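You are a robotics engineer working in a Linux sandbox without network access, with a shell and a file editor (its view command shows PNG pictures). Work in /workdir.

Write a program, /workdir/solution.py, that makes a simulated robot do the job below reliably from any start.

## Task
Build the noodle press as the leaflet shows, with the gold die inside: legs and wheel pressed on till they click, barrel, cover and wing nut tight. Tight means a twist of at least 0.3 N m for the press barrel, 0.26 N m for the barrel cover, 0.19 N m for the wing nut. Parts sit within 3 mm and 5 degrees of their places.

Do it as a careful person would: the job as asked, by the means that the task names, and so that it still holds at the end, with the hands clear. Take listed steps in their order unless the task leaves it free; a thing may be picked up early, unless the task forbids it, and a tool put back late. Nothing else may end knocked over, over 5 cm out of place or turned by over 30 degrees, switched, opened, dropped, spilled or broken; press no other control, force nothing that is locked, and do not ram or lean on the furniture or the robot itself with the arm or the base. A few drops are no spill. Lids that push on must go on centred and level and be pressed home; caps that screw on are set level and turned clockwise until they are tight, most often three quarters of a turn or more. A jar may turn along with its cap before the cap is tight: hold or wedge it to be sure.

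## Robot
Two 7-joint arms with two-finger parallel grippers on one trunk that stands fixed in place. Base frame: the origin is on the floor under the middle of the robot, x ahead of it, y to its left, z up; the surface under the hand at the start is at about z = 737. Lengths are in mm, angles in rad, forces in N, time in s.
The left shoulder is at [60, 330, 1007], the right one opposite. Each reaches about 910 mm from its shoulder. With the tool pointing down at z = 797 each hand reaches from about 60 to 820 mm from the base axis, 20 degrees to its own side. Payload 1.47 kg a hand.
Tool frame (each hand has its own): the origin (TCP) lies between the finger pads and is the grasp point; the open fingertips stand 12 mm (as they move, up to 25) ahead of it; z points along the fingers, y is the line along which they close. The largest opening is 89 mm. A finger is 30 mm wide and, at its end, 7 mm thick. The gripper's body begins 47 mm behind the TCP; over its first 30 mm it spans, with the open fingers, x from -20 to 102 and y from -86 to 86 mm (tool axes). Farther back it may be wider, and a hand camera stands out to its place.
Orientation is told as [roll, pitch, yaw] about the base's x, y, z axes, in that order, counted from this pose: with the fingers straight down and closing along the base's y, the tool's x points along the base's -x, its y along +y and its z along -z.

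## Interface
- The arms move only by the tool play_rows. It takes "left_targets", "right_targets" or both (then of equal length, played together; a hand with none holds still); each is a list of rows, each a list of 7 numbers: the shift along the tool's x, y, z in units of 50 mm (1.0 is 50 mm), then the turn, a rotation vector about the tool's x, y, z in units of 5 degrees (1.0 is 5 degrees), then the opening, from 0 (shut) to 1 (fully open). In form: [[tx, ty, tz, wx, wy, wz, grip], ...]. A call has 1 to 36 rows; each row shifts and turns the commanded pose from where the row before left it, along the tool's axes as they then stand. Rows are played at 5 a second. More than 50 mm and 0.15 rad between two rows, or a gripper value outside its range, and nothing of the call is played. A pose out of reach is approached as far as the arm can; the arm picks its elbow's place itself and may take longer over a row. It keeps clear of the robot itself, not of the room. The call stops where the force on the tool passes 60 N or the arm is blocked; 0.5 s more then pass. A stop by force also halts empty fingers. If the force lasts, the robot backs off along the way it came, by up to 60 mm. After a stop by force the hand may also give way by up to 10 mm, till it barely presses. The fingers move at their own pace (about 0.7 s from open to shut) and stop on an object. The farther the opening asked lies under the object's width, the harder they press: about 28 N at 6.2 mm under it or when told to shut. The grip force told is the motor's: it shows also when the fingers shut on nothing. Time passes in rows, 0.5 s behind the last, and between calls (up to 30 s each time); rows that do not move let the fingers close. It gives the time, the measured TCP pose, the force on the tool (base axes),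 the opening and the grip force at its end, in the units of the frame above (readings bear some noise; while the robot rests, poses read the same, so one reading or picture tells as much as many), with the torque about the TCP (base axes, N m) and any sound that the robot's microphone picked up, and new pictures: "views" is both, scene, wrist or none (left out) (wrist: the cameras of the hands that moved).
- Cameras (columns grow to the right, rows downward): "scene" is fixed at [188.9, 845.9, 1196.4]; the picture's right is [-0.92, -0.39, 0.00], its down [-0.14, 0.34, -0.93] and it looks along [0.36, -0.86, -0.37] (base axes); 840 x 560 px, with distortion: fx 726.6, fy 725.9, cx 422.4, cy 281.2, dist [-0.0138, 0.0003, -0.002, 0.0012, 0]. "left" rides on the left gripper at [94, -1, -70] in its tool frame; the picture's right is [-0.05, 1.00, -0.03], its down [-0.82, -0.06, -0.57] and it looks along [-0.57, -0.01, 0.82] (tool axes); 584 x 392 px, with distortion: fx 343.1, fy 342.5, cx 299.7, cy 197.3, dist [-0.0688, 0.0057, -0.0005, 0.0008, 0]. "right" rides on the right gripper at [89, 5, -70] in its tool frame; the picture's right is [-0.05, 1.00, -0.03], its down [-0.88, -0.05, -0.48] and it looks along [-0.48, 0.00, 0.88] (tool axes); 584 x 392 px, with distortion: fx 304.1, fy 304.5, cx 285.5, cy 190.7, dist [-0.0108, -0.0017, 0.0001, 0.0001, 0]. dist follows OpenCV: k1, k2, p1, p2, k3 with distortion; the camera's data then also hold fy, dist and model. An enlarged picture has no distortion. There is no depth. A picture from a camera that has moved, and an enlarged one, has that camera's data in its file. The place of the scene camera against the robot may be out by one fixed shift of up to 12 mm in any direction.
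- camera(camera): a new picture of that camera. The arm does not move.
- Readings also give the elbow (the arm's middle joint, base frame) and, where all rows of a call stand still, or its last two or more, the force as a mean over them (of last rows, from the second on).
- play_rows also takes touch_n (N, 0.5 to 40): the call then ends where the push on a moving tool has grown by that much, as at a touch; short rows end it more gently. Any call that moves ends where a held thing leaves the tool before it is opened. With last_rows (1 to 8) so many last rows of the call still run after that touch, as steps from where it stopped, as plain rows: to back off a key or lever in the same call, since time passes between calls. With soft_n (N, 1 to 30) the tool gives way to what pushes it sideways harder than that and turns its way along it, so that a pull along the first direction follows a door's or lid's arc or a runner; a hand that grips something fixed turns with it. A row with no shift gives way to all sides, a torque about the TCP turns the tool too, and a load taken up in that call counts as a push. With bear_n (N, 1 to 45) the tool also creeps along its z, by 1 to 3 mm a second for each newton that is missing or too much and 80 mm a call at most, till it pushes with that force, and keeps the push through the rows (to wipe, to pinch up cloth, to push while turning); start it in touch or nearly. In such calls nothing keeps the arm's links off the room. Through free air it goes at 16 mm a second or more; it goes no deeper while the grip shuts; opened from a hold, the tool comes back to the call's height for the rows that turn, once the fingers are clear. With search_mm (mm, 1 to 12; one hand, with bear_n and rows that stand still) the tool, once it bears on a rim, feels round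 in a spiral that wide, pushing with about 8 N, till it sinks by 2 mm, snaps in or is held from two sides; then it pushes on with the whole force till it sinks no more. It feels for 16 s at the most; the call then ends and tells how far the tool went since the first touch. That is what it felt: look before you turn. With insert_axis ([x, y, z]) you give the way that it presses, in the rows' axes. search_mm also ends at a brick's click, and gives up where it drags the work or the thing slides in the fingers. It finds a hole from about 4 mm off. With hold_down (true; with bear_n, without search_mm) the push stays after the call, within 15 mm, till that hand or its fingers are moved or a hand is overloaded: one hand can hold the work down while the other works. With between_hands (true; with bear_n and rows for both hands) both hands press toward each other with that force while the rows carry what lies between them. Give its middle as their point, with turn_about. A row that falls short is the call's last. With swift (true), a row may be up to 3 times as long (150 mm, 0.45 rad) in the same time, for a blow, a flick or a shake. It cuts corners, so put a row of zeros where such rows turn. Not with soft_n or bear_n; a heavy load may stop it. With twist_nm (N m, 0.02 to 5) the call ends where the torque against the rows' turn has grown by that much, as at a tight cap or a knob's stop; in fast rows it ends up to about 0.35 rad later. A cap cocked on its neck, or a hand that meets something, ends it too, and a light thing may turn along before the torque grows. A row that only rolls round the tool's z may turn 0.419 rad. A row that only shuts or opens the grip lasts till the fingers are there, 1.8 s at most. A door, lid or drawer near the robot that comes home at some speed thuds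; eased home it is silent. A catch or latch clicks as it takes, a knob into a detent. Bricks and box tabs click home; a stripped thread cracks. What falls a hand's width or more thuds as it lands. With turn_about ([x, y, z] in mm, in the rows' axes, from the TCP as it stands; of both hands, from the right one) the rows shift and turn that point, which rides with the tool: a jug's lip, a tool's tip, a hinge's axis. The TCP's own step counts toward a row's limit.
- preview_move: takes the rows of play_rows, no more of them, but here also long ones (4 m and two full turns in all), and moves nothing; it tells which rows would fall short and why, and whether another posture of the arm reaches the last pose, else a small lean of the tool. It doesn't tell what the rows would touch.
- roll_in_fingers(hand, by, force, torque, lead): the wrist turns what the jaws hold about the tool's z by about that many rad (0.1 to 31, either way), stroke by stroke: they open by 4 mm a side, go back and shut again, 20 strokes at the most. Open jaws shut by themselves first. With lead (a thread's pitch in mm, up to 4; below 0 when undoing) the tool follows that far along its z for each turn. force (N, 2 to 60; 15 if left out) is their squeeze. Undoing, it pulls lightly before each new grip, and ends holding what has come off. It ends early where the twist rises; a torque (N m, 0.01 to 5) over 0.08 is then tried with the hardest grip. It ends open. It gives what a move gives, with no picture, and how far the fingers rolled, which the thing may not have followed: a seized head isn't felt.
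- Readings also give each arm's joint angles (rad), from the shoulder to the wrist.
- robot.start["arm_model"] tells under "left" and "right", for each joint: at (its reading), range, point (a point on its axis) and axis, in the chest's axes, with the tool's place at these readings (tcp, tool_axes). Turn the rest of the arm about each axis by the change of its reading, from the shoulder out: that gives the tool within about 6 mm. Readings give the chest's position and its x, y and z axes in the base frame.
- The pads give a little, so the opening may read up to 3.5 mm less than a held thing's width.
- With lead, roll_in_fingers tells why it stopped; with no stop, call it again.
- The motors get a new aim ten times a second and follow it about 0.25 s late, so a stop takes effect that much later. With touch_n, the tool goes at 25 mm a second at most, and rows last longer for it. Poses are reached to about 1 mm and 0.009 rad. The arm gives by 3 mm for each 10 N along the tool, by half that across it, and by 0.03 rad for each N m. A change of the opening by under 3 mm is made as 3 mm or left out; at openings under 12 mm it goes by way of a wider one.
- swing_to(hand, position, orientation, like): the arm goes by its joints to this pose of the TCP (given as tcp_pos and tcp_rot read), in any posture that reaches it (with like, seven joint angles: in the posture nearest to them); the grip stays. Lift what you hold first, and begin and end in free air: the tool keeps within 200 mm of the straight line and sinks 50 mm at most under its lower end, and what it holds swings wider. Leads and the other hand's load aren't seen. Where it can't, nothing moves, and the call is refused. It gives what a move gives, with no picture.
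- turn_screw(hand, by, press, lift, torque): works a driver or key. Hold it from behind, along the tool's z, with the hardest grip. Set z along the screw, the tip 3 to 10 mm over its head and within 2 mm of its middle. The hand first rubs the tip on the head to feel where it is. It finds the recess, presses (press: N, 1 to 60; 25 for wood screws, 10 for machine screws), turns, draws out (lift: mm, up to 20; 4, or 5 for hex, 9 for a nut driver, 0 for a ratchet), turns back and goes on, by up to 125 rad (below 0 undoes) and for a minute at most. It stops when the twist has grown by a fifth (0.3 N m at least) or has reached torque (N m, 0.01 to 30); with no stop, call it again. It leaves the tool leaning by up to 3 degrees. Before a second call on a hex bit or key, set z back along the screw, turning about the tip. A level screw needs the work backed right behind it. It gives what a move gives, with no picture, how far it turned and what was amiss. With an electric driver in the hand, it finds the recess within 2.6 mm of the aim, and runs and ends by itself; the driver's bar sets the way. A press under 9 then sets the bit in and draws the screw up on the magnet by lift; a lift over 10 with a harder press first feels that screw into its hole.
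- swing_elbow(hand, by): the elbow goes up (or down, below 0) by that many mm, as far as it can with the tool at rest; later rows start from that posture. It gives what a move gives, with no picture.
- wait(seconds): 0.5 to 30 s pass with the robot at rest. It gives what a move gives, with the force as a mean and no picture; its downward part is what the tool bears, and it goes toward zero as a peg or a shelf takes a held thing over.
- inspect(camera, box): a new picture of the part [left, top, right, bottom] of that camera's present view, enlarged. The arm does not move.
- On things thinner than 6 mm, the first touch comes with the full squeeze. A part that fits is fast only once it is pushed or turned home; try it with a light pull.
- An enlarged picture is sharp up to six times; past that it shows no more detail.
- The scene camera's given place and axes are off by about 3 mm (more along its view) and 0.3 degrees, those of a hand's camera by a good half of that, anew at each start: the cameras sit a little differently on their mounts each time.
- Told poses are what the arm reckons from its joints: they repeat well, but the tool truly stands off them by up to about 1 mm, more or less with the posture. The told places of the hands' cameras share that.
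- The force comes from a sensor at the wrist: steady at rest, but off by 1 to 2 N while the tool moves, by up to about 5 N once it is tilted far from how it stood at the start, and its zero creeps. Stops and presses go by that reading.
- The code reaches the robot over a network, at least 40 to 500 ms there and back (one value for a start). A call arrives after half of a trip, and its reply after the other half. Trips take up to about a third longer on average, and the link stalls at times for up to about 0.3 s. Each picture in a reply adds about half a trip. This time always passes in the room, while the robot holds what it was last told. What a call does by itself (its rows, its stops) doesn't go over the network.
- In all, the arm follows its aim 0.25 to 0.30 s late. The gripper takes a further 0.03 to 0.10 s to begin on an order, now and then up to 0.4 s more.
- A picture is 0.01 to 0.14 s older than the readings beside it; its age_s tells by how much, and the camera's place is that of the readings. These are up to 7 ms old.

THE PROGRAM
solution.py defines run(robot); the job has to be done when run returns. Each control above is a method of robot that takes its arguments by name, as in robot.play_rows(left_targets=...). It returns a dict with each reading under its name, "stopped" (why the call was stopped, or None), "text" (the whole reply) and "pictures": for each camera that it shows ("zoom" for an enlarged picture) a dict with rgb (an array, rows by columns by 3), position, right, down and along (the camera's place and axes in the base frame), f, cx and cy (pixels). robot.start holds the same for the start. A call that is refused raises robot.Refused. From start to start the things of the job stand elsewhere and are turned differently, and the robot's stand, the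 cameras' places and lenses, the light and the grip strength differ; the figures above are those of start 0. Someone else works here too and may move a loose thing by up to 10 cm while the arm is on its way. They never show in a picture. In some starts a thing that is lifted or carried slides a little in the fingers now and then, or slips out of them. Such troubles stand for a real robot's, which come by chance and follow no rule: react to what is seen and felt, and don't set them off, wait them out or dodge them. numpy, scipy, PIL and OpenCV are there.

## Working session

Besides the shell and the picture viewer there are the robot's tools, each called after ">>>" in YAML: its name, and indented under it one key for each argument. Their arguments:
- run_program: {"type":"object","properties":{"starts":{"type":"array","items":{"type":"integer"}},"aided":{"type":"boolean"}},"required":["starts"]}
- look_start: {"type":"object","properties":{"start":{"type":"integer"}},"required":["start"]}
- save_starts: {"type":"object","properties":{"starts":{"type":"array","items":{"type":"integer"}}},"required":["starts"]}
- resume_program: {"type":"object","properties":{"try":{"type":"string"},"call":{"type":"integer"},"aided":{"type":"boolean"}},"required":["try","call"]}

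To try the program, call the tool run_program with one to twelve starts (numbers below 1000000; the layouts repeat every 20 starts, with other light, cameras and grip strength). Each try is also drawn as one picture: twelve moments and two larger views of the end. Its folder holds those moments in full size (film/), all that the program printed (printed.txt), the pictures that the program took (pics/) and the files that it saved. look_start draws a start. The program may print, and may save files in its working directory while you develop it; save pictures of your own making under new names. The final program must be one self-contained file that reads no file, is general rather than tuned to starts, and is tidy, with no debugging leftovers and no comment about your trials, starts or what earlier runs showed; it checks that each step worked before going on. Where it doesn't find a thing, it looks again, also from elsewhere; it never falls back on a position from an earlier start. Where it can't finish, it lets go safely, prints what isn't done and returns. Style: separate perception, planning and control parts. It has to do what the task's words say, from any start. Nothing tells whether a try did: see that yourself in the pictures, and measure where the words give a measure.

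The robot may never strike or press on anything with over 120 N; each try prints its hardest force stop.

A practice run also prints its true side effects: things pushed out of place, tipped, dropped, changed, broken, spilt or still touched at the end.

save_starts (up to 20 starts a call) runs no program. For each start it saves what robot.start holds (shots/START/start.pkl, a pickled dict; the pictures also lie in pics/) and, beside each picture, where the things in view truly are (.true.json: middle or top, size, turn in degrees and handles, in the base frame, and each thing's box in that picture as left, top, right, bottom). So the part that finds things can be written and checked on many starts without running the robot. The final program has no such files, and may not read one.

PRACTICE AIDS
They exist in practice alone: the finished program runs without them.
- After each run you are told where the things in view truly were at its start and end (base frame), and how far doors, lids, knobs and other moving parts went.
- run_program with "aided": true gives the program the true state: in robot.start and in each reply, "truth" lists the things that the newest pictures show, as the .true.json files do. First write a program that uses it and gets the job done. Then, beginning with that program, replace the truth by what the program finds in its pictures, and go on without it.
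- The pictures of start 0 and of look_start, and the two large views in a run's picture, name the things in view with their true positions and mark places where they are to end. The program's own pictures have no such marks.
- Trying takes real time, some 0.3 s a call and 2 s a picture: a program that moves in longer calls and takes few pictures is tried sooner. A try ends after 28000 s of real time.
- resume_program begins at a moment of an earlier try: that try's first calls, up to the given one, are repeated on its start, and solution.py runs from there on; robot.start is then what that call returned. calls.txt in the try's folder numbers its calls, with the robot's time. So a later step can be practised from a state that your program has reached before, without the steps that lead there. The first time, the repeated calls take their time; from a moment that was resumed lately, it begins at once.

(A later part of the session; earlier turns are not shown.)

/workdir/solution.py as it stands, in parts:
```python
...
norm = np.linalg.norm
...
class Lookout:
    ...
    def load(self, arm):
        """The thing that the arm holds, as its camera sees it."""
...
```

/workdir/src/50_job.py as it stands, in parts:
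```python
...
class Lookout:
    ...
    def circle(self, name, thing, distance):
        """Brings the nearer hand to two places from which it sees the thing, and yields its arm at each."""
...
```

```bash
cd /workdir; cp solution.py dev/solution_run026.py; for d in runs/026_*; do echo "== $d: printed: [$(cat $d/printed.txt)]"; done; ls runs/026_start200; head -c 1500 runs/026_start200/calls.txt; echo; tail -5 runs/026_start200/calls.txt
```

```text
== runs/026_start200: printed: []
== runs/026_start201: printed: []
== runs/026_start202: printed: []
== runs/026_start203: printed: []
== runs/026_start204: printed: []
== runs/026_start206: printed: []
== runs/026_start207: printed: []
== runs/026_start209: printed: []
== runs/026_start210: printed: []
== runs/026_start214: printed: []
== runs/026_start217: printed: []
== runs/026_start219: printed: []
calls.txt
film
film.png
pics
printed.txt
solution.py
1 0.1 s inspect
2 0.3 s inspect
3 4.3 s swing_to
4 6.4 s swing_to
5 7.4 s play_rows
6 7.5 s inspect
7 7.8 s inspect
8 8.1 s inspect
9 8.4 s inspect
10 8.6 s inspect
11 8.8 s inspect
12 9.1 s inspect
13 9.3 s inspect
14 9.6 s inspect
15 9.8 s inspect
16 10.1 s inspect
17 14.3 s swing_to
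18 15.3 s play_rows
19 15.5 s inspect
20 15.7 s inspect
21 15.9 s inspect
22 16.2 s inspect
23 16.4 s inspect
24 16.7 s inspect
25 16.9 s inspect
26 17.2 s inspect
27 17.5 s inspect
28 19.5 s swing_to
29 22.9 s swing_to
30 23.8 s play_rows
31 23.9 s inspect
32 24.1 s inspect
33 24.6 s inspect
34 24.8 s inspect
35 25.0 s inspect
36 25.3 s inspect
37 25.6 s inspect
38 25.9 s inspect
39 26.2 s inspect
40 26.4 s inspect
41 26.7 s inspect
42 30.8 s swing_to
43 31.7 s play_rows
44 31.8 s inspect
45 32.1 s inspect
46 32.4 s inspect
47 32.6 s inspect
48 32.8 s inspect
49 33.1 s inspect
50 33.3 s inspect
51 33.6 s inspect
52 33.8 s inspect
53 66.6 s play_rows
54 66.8 s inspect
55 69.0 s play_rows
56 72.1 s play_rows
57 73.9 s play_rows
58 77.7 s play_rows
59 77.8 s inspect
60 81.6 s play_rows
61 81.8 s inspect
62 88.5 s play_rows
63 88.7 s inspect
64 90.0 s play_rows
65 92.6 s play_rows
66 94.3 s play_rows
67 95.8 s play_rows
68 100.0 s play_rows
69 100.2 s inspect
70 100.5 s inspect
71 101.7 s play_rows
72 103.0 s play_rows
73 105.0 s play_rows
74 106.2 s play_rows
75 109.8 s play_rows
76 110.0 s inspect
77 110.3 s inspect
78 112.6 s play_rows
79 112.8 s inspect
80 116.5 s play_rows
81 116.7 s inspect

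676 1298.1 s inspect
677 1298.4 s inspect
678 1302.4 s play_rows
679 1304.0 s swing_to
680 1306.8 s swing_to
```

View /workdir/runs/026_start200/film.png

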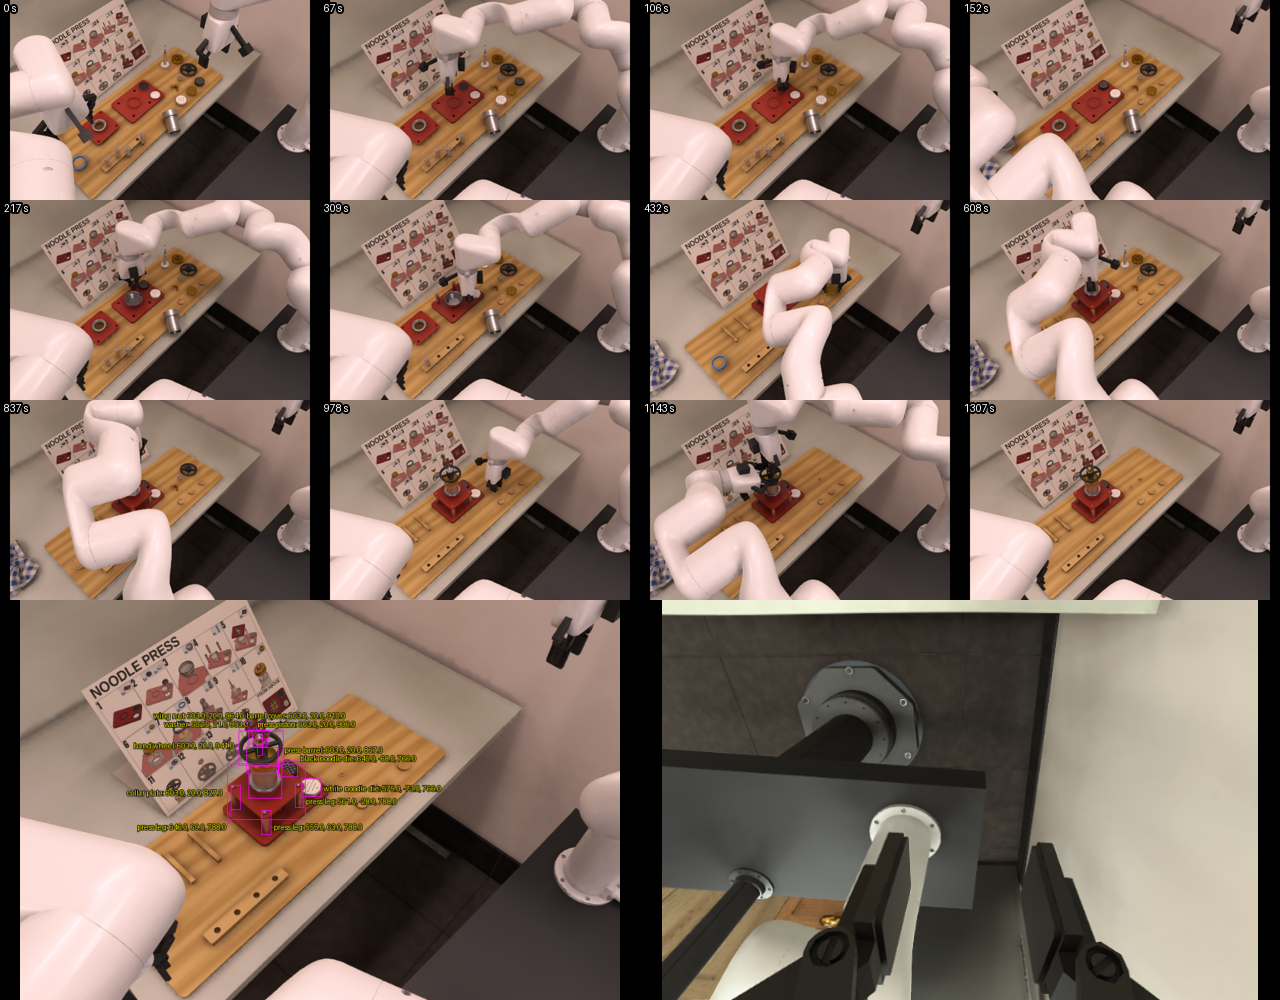

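```bash
cd /workdir && ls runs/026_start200/pics | wc -l; ls runs/026_start200/pics | head -8; ls runs/026_start200/pics | tail -4; cat runs/026_start200/pics/$(ls runs/026_start200/pics | grep json | tail -1); ls runs/026_start200/film; cat dev/v.py; cat dev/mk.sh; ls dev
```

```text
364
000_left.json
000_left.png
000_right.json
000_right.png
000_scene.json
000_scene.png
001_zoom.json
001_zoom.png
732_zoom.json
732_zoom.png
733_zoom.json
733_zoom.png
{"position": [686.1, 37.6, 1111.8], "right": [0.2266, -0.9739, -0.012], "down": [-0.833, -0.2001, 0.5159], "along": [-0.5048, -0.107, -0.8566], "f": 1311.0, "cx": 287.6, "cy": 213.2, "age_s": 0.031}00_0s.png
01_67s.png
02_106s.png
03_152s.png
04_217s.png
05_309s.png
06_432s.png
07_608s.png
08_837s.png
09_978s.png
10_1143s.png
11_1307s.png
"""v.py run:id,id ... [-c crop] : pictures of events with the fit drawn"""
from lib import *
ims=[]; raw='-r' in sys.argv
for a in sys.argv[1:]:
    if ':' not in a: continue
    run,ids=a.split(':'); run=run.replace('s','_start'); E=events(run)
    for i in map(int,ids.split(',')):
        e,v=[(e,v) for e in E if 'views' in e for v in e['views'] if v['id']==i][-1]
        v=eview(run,v); t=e.get('thing') or e.get('guess')
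        im=draw(v,[] if raw or not t else [unpack(t)],[unpack(o) for o in e.get('others',[]) if o[0]!='stand'])
        ims.append(cv2.putText(im,f'{run} {i}',(5,15),0,.5,(255,255,0),1))
mont(ims,2 if len(ims)<5 else 3,'/workdir/pics/a.png',1 if len(ims)<5 else .8)
#!/bin/bash
cd /workdir; cat src/*.py > solution.py; [ "$1" = final ] || cat dev/harness.py "$@" >> solution.py; python -c "import ast;ast.parse(open('solution.py').read())"; wc -l solution.py
a.py
b.py
base.py
bases.pkl
cad.py
cal7.pkl
cols.py
det.py
drops.py
e.py
elbow.py
ex1.py
ex2.py
extra.py
harness.py
hist.py
leaf.py
lg.sh
lib.py
lint.py
m.py
mc.py
mk.sh
mont.py
ortho.py
p.sh
pb.py
plan.py
plannut.py
plannut2.py
plannut3.py
reid.py
remerit.py
scales.pkl
scene0.pkl
scene1.pkl
scene10.pkl
scene11.pkl
scene12.pkl
scene13.pkl
scene14.pkl
scene15.pkl
scene16.pkl
scene17.pkl
scene18.pkl
scene19.pkl
scene2.pkl
scene3.pkl
scene4.pkl
scene5.pkl
scene6.pkl
scene7.pkl
scene8.pkl
scene9.pkl
scenefix0.pkl
scenefix1.pkl
scenefix10.pkl
scenefix11.pkl
scenefix12.pkl
scenefix13.pkl
scenefix14.pkl
scenefix15.pkl
scenefix16.pkl
scenefix18.pkl
scenefix19.pkl
scenefix2.pkl
scenefix4.pkl
scenefix5.pkl
scenefix6.pkl
scenefix7.pkl
scenefix8.pkl
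scenefix9.pkl
settle.py
solution_run026.py
stats.py
sub.py
t1.py
t2.py
t3.py
tipstat.py
tq.sh
truths.pkl
truths.py
v.py
```

```bash
cd /workdir && cmp solution.py runs/026_start200/solution.py && echo same && cat > dev/retry.py <<'EOF'
import json,glob,sys,os,numpy as np
B={200:(603,20,762),201:(589,-198,755),202:(521,-51,775),203:(598,-115,775),204:(613,-94,757),206:(597,-145,773),207:(539,19,765),209:(552,-189,758),210:(688,-53,762),214:(587,59,755),217:(535,7,757),219:(624,-102,758)}
for s,b in B.items():
    d=f'runs/026_start{s}'
    js=sorted(glob.glob(d+'/pics/*_zoom.json'),key=lambda p:int(os.path.basename(p).split('_')[0]))
    T=[(int(l.split()[0]),float(l.split()[1])) for l in open(d+'/calls.txt') if 'inspect' in l]
    out=[]
    for k,p in enumerate(js):
        j=json.load(open(p)); pos=np.array(j['position']); al=np.array(j['along'])
        mid=np.array(b)+(0,-23,0); v=mid-pos; dist=np.linalg.norm(v)
        if k>42 and 340<dist<420 and j['f']<750: out.append((os.path.basename(p)[:3],T[k] if len(T)==len(js) else None,int(dist),int(j['f'])))
    print(s,len(js),len(T),out)
EOF
python dev/retry.py; grep -hv -E 'inspect$|play_rows$|swing_to$' runs/026_*/calls.txt | head
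```

```text
same
200 179 179 [('260', (227, 369.5), 406, 610), ('416', (372, 675.5), 355, 414), ('438', (393, 721.1), 349, 634), ('509', (461, 866.6), 358, 579)]
201 204 204 [('117', (101, 133.6), 405, 728), ('261', (230, 341.7), 397, 648), ('330', (294, 446.1), 350, 689), ('337', (300, 456.0), 379, 469), ('339', (302, 459.8), 380, 458), ('341', (304, 462.9), 368, 703), ('343', (306, 466.6), 363, 698), ('355', (318, 475.7), 356, 693), ('356', (319, 475.8), 356, 714), ('357', (320, 475.9), 356, 691), ('358', (321, 476.0), 356, 696), ('359', (322, 476.1), 356, 749), ('360', (323, 476.2), 356, 697), ('361', (324, 476.3), 356, 694), ('362', (325, 476.4), 356, 720), ('363', (326, 476.5), 356, 692), ('368', (330, 485.2), 397, 687), ('444', (401, 644.5), 360, 660), ('450', (407, 655.5), 351, 385), ('472', (428, 699.5), 354, 670), ('541', (493, 842.4), 389, 742), ('549', (501, 857.0), 353, 597)]
202 178 178 [('129', (110, 174.6), 387, 749), ('364', (325, 555.7), 377, 696), ('437', (394, 717.8), 342, 634), ('444', (400, 729.3), 360, 530), ('466', (421, 774.8), 352, 644), ('548', (500, 941.0), 360, 560)]
203 212 212 [('116', (99, 137.2), 361, 729), ('120', (103, 143.7), 395, 723), ('269', (235, 370.5), 383, 613), ('315', (277, 485.4), 374, 419), ('317', (279, 489.6), 374, 447), ('323', (284, 501.9), 382, 621), ('393', (350, 618.6), 340, 669), ('476', (429, 774.6), 364, 624), ('482', (435, 785.5), 358, 406), ('507', (459, 833.0), 375, 443), ('509', (461, 836.5), 375, 428), ('551', (501, 897.1), 346, 659), ('623', (570, 1062.6), 345, 691), ('629', (576, 1074.5), 376, 586), ('646', (593, 1096.5), 360, 741)]
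204 173 173 [('315', (278, 470.8), 412, 653), ('467', (422, 759.0), 359, 395), ('489', (443, 804.2), 345, 656), ('561', (512, 963.1), 345, 730), ('568', (518, 975.1), 361, 588), ('584', (534, 997.8), 349, 749)]
206 182 182 [('294', (259, 411.6), 373, 708), ('435', (391, 667.2), 344, 449), ('529', (481, 844.9), 347, 590)]
207 204 204 [('269', (235, 410.5), 403, 581), ('342', (303, 542.4), 387, 708), ('421', (377, 702.5), 355, 670), ('427', (383, 714.6), 364, 401), ('449', (404, 762.2), 359, 673), ('517', (468, 905.4), 375, 737), ('525', (476, 920.5), 364, 596), ('583', (532, 1013.2), 375, 444), ('585', (534, 1017.0), 374, 419), ('591', (540, 1029.9), 410, 745), ('592', (541, 1030.2), 410, 748), ('593', (542, 1030.6), 410, 746), ('594', (543, 1030.9), 410, 747), ('595', (544, 1031.2), 410, 746), ('596', (545, 1031.6), 410, 745), ('597', (546, 1031.9), 410, 744), ('598', (547, 1032.2), 410, 744), ('599', (548, 1032.5), 410, 744)]
209 182 182 [('266', (234, 357.5), 401, 582), ('408', (366, 615.6), 371, 620), ('414', (372, 626.7), 362, 507), ('436', (393, 670.7), 355, 609), ('502', (455, 811.3), 356, 741), ('504', (457, 814.2), 354, 720), ('510', (463, 826.3), 361, 541), ('529', (481, 849.7), 349, 732), ('570', (521, 929.7), 375, 424), ('572', (523, 933.2), 378, 450)]
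210 179 179 [('117', (101, 138.9), 390, 703), ('122', (105, 149.6), 359, 653), ('294', (260, 393.0), 417, 688), ('367', (328, 512.9), 373, 677), ('447', (403, 673.2), 369, 434), ('469', (424, 716.4), 361, 614), ('536', (487, 850.7), 360, 740), ('546', (497, 868.4), 369, 548), ('571', (521, 896.3), 357, 703), ('573', (523, 898.0), 359, 725)]
214 178 178 [('294', (255, 522.4), 399, 586), ('367', (323, 671.4), 365, 684), ('442', (394, 853.2), 346, 662), ('448', (400, 866.7), 351, 446), ('470', (421, 919.2), 361, 681), ('545', (492, 1104.2), 353, 628)]
217 179 179 [('435', (390, 761.2), 360, 453), ('457', (411, 807.6), 351, 673), ('528', (479, 974.7), 364, 618)]
219 175 175 [('121', (101, 170.1), 349, 742), ('273', (236, 443.2), 418, 624), ('365', (322, 635.3), 373, 677), ('453', (405, 824.7), 357, 485), ('475', (426, 874.9), 349, 627), ('544', (492, 1025.5), 360, 746), ('546', (494, 1028.5), 349, 735), ('552', (500, 1042.0), 358, 568)]
```

```bash
cd /workdir && python - <<'EOF'
import cv2,glob,numpy as np
ims=[]
for d in sorted(glob.glob('runs/026_*')):
    f=sorted(glob.glob(d+'/film/*'))[-1]; im=cv2.imread(f)
    im=cv2.resize(im,(560,373),interpolation=cv2.INTER_AREA)
    cv2.putText(im,d[-3:],(5,22),0,.7,(255,255,0),2); ims.append(im)
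cv2.imwrite('pics/a.png',np.vstack([np.hstack(ims[i:i+3]) for i in range(0,12,3)]))
EOF
```

```text
(no output)
```

View /workdir/pics/a.png

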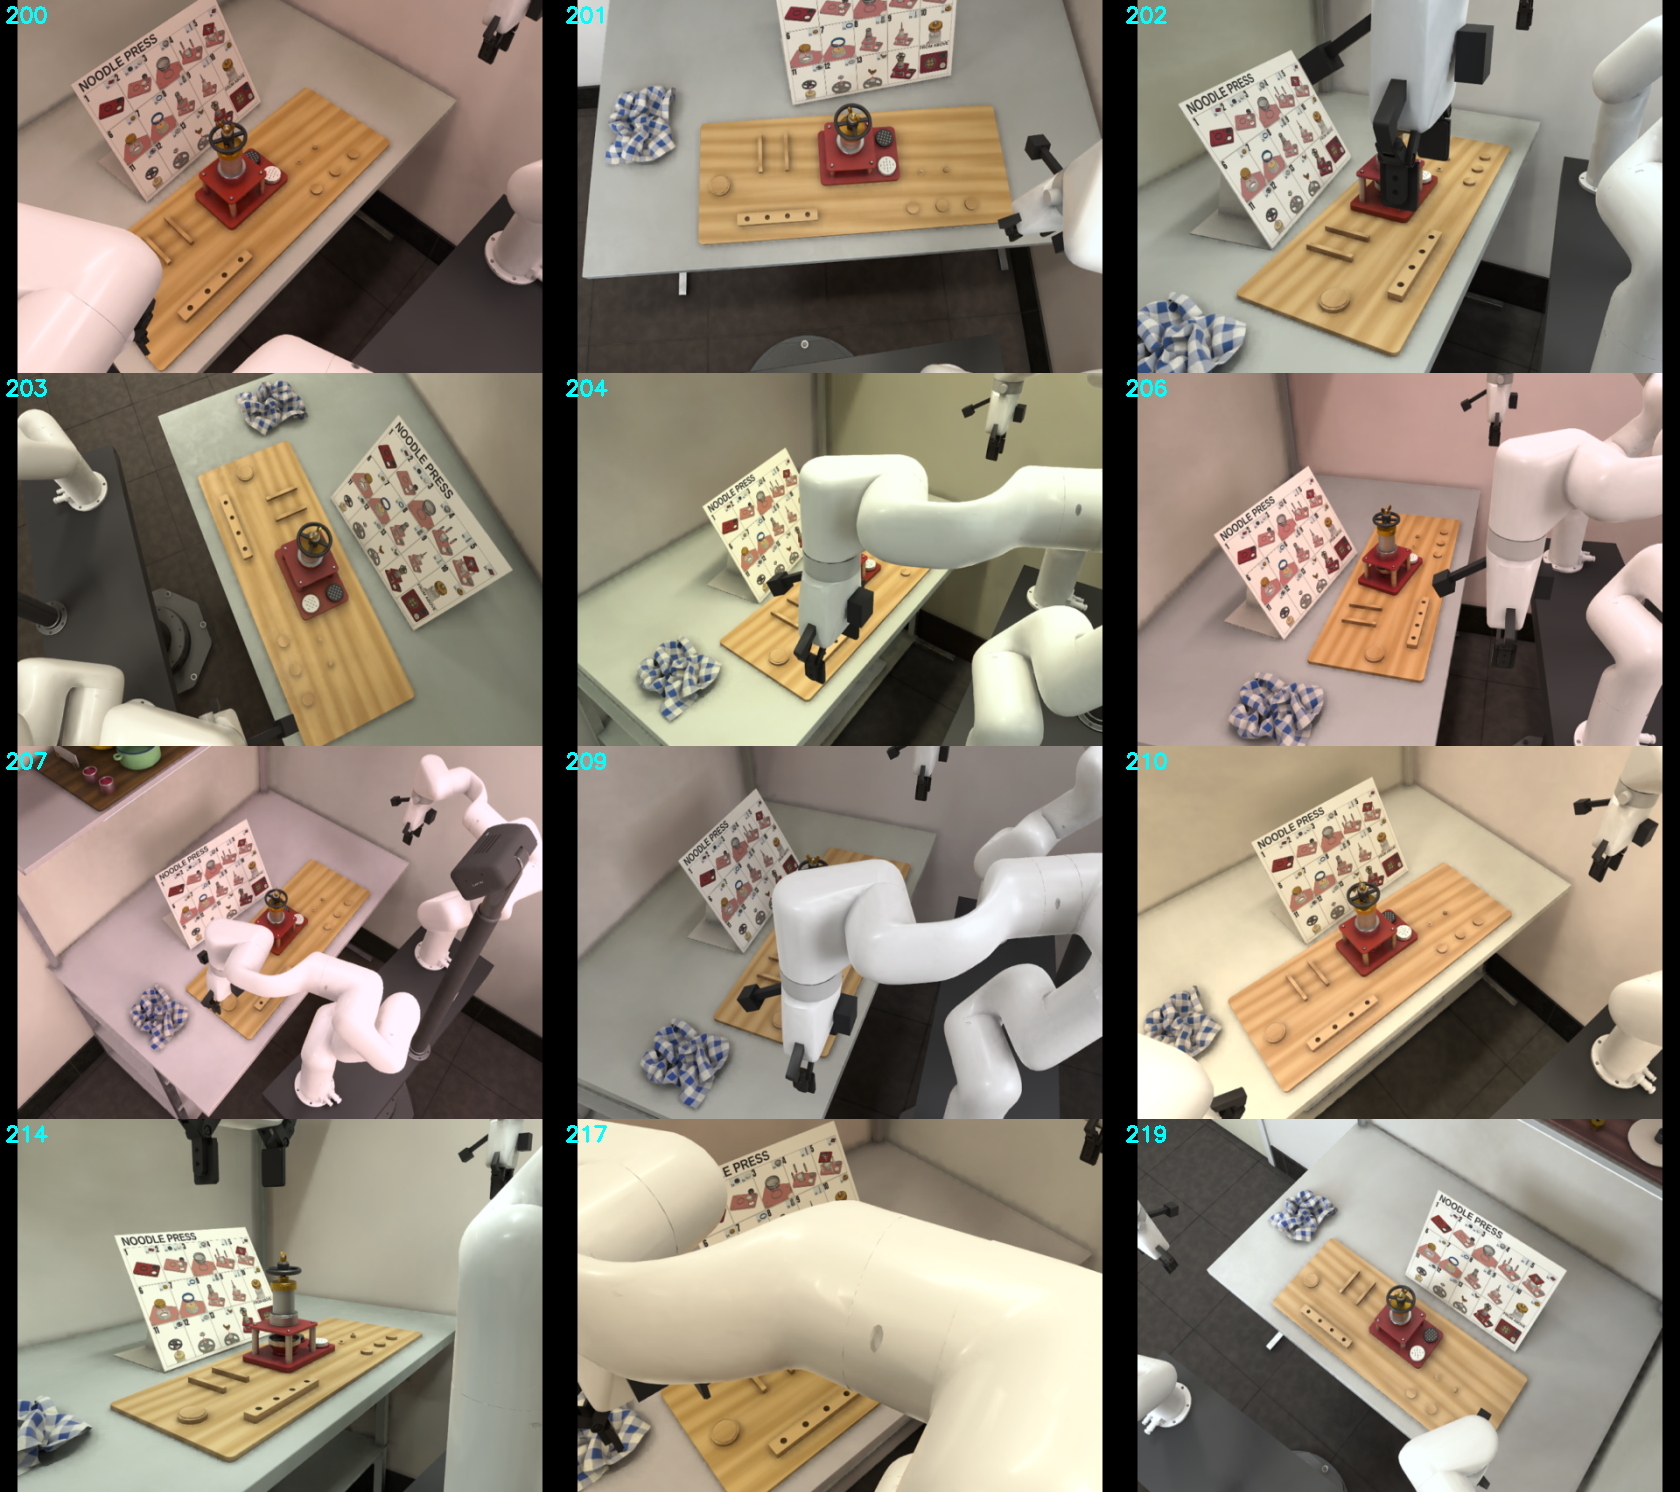

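```bash
cd /workdir && cat > dev/sheet.py <<'EOF'
import cv2,glob,os,sys,numpy as np
out=sys.argv[1]; ims=[]
for a in sys.argv[2:]:
    run,r=a.split(':'); lo,hi=map(int,r.split('-'))
    for p in sorted(glob.glob(f"runs/{run.replace('s','_start')}/pics/*_zoom.png")):
        n=int(os.path.basename(p).split('_')[0])
        if lo<=n<=hi:
            im=cv2.imread(p); k=min(320/im.shape[1],230/im.shape[0]); im=cv2.resize(im,None,fx=k,fy=k,interpolation=cv2.INTER_AREA)
            c=np.zeros((232,322,3),np.uint8); c[:im.shape[0],:im.shape[1]]=im
            cv2.putText(c,f'{run} {n}',(4,14),0,.5,(255,255,0),1); ims.append(c)
while len(ims)%5: ims.append(np.zeros_like(ims[0]))
cv2.imwrite(out,np.vstack([np.hstack(ims[i:i+5]) for i in range(0,len(ims),5)]))
EOF
python dev/sheet.py pics/a.png 026s201:322-345 026s201:364-378 026s203:300-335
python dev/sheet.py pics/b.png 026s203:484-525 026s207:570-590 026s207:610-625 026s209:555-592
python - <<'EOF'
import json,glob,os,cv2,numpy as np
P={202:((521,-51),(479,-142),783),204:((613,-94),(569,-183),765),206:((597,-145),(538,-219),782),209:((552,-189),(511,-283),766)}
ims=[]
for s,(c,w,z) in P.items():
    v=np.subtract(w,c); a=2*np.arctan2(29.9,79.7); R=np.array([[np.cos(a),-np.sin(a)],[np.sin(a),np.cos(a)]])
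    b=np.r_[c+R@v,z]; n=0
    for p in sorted(glob.glob(f'runs/026_start{s}/pics/*_zoom.json'))[::-1]:
        j=json.load(open(p)); d=b-j['position']; q=d@j['along']; u=j['cx']+j['f']*(d@j['right'])/q; w_=j['cy']+j['f']*(d@j['down'])/q
        im=cv2.imread(p[:-4]+'png')
        if q>0 and 5<u<im.shape[1]-5 and 5<w_<im.shape[0]-5:
            cv2.circle(im,(int(u),int(w_)),int(26*j['f']/q),(0,255,0),1)
            k=min(400/im.shape[1],290/im.shape[0]); im=cv2.resize(im,None,fx=k,fy=k); cc=np.zeros((292,402,3),np.uint8); cc[:im.shape[0],:im.shape[1]]=im
            cv2.putText(cc,f'{s} {os.path.basename(p)[:3]}',(4,14),0,.5,(255,255,0),1); ims.append(cc); n+=1
            if n==4: break
cv2.imwrite('pics/c.png',np.vstack([np.hstack(ims[i:i+4]) for i in range(0,16,4)]))
EOF
```

```text
(no output)
```

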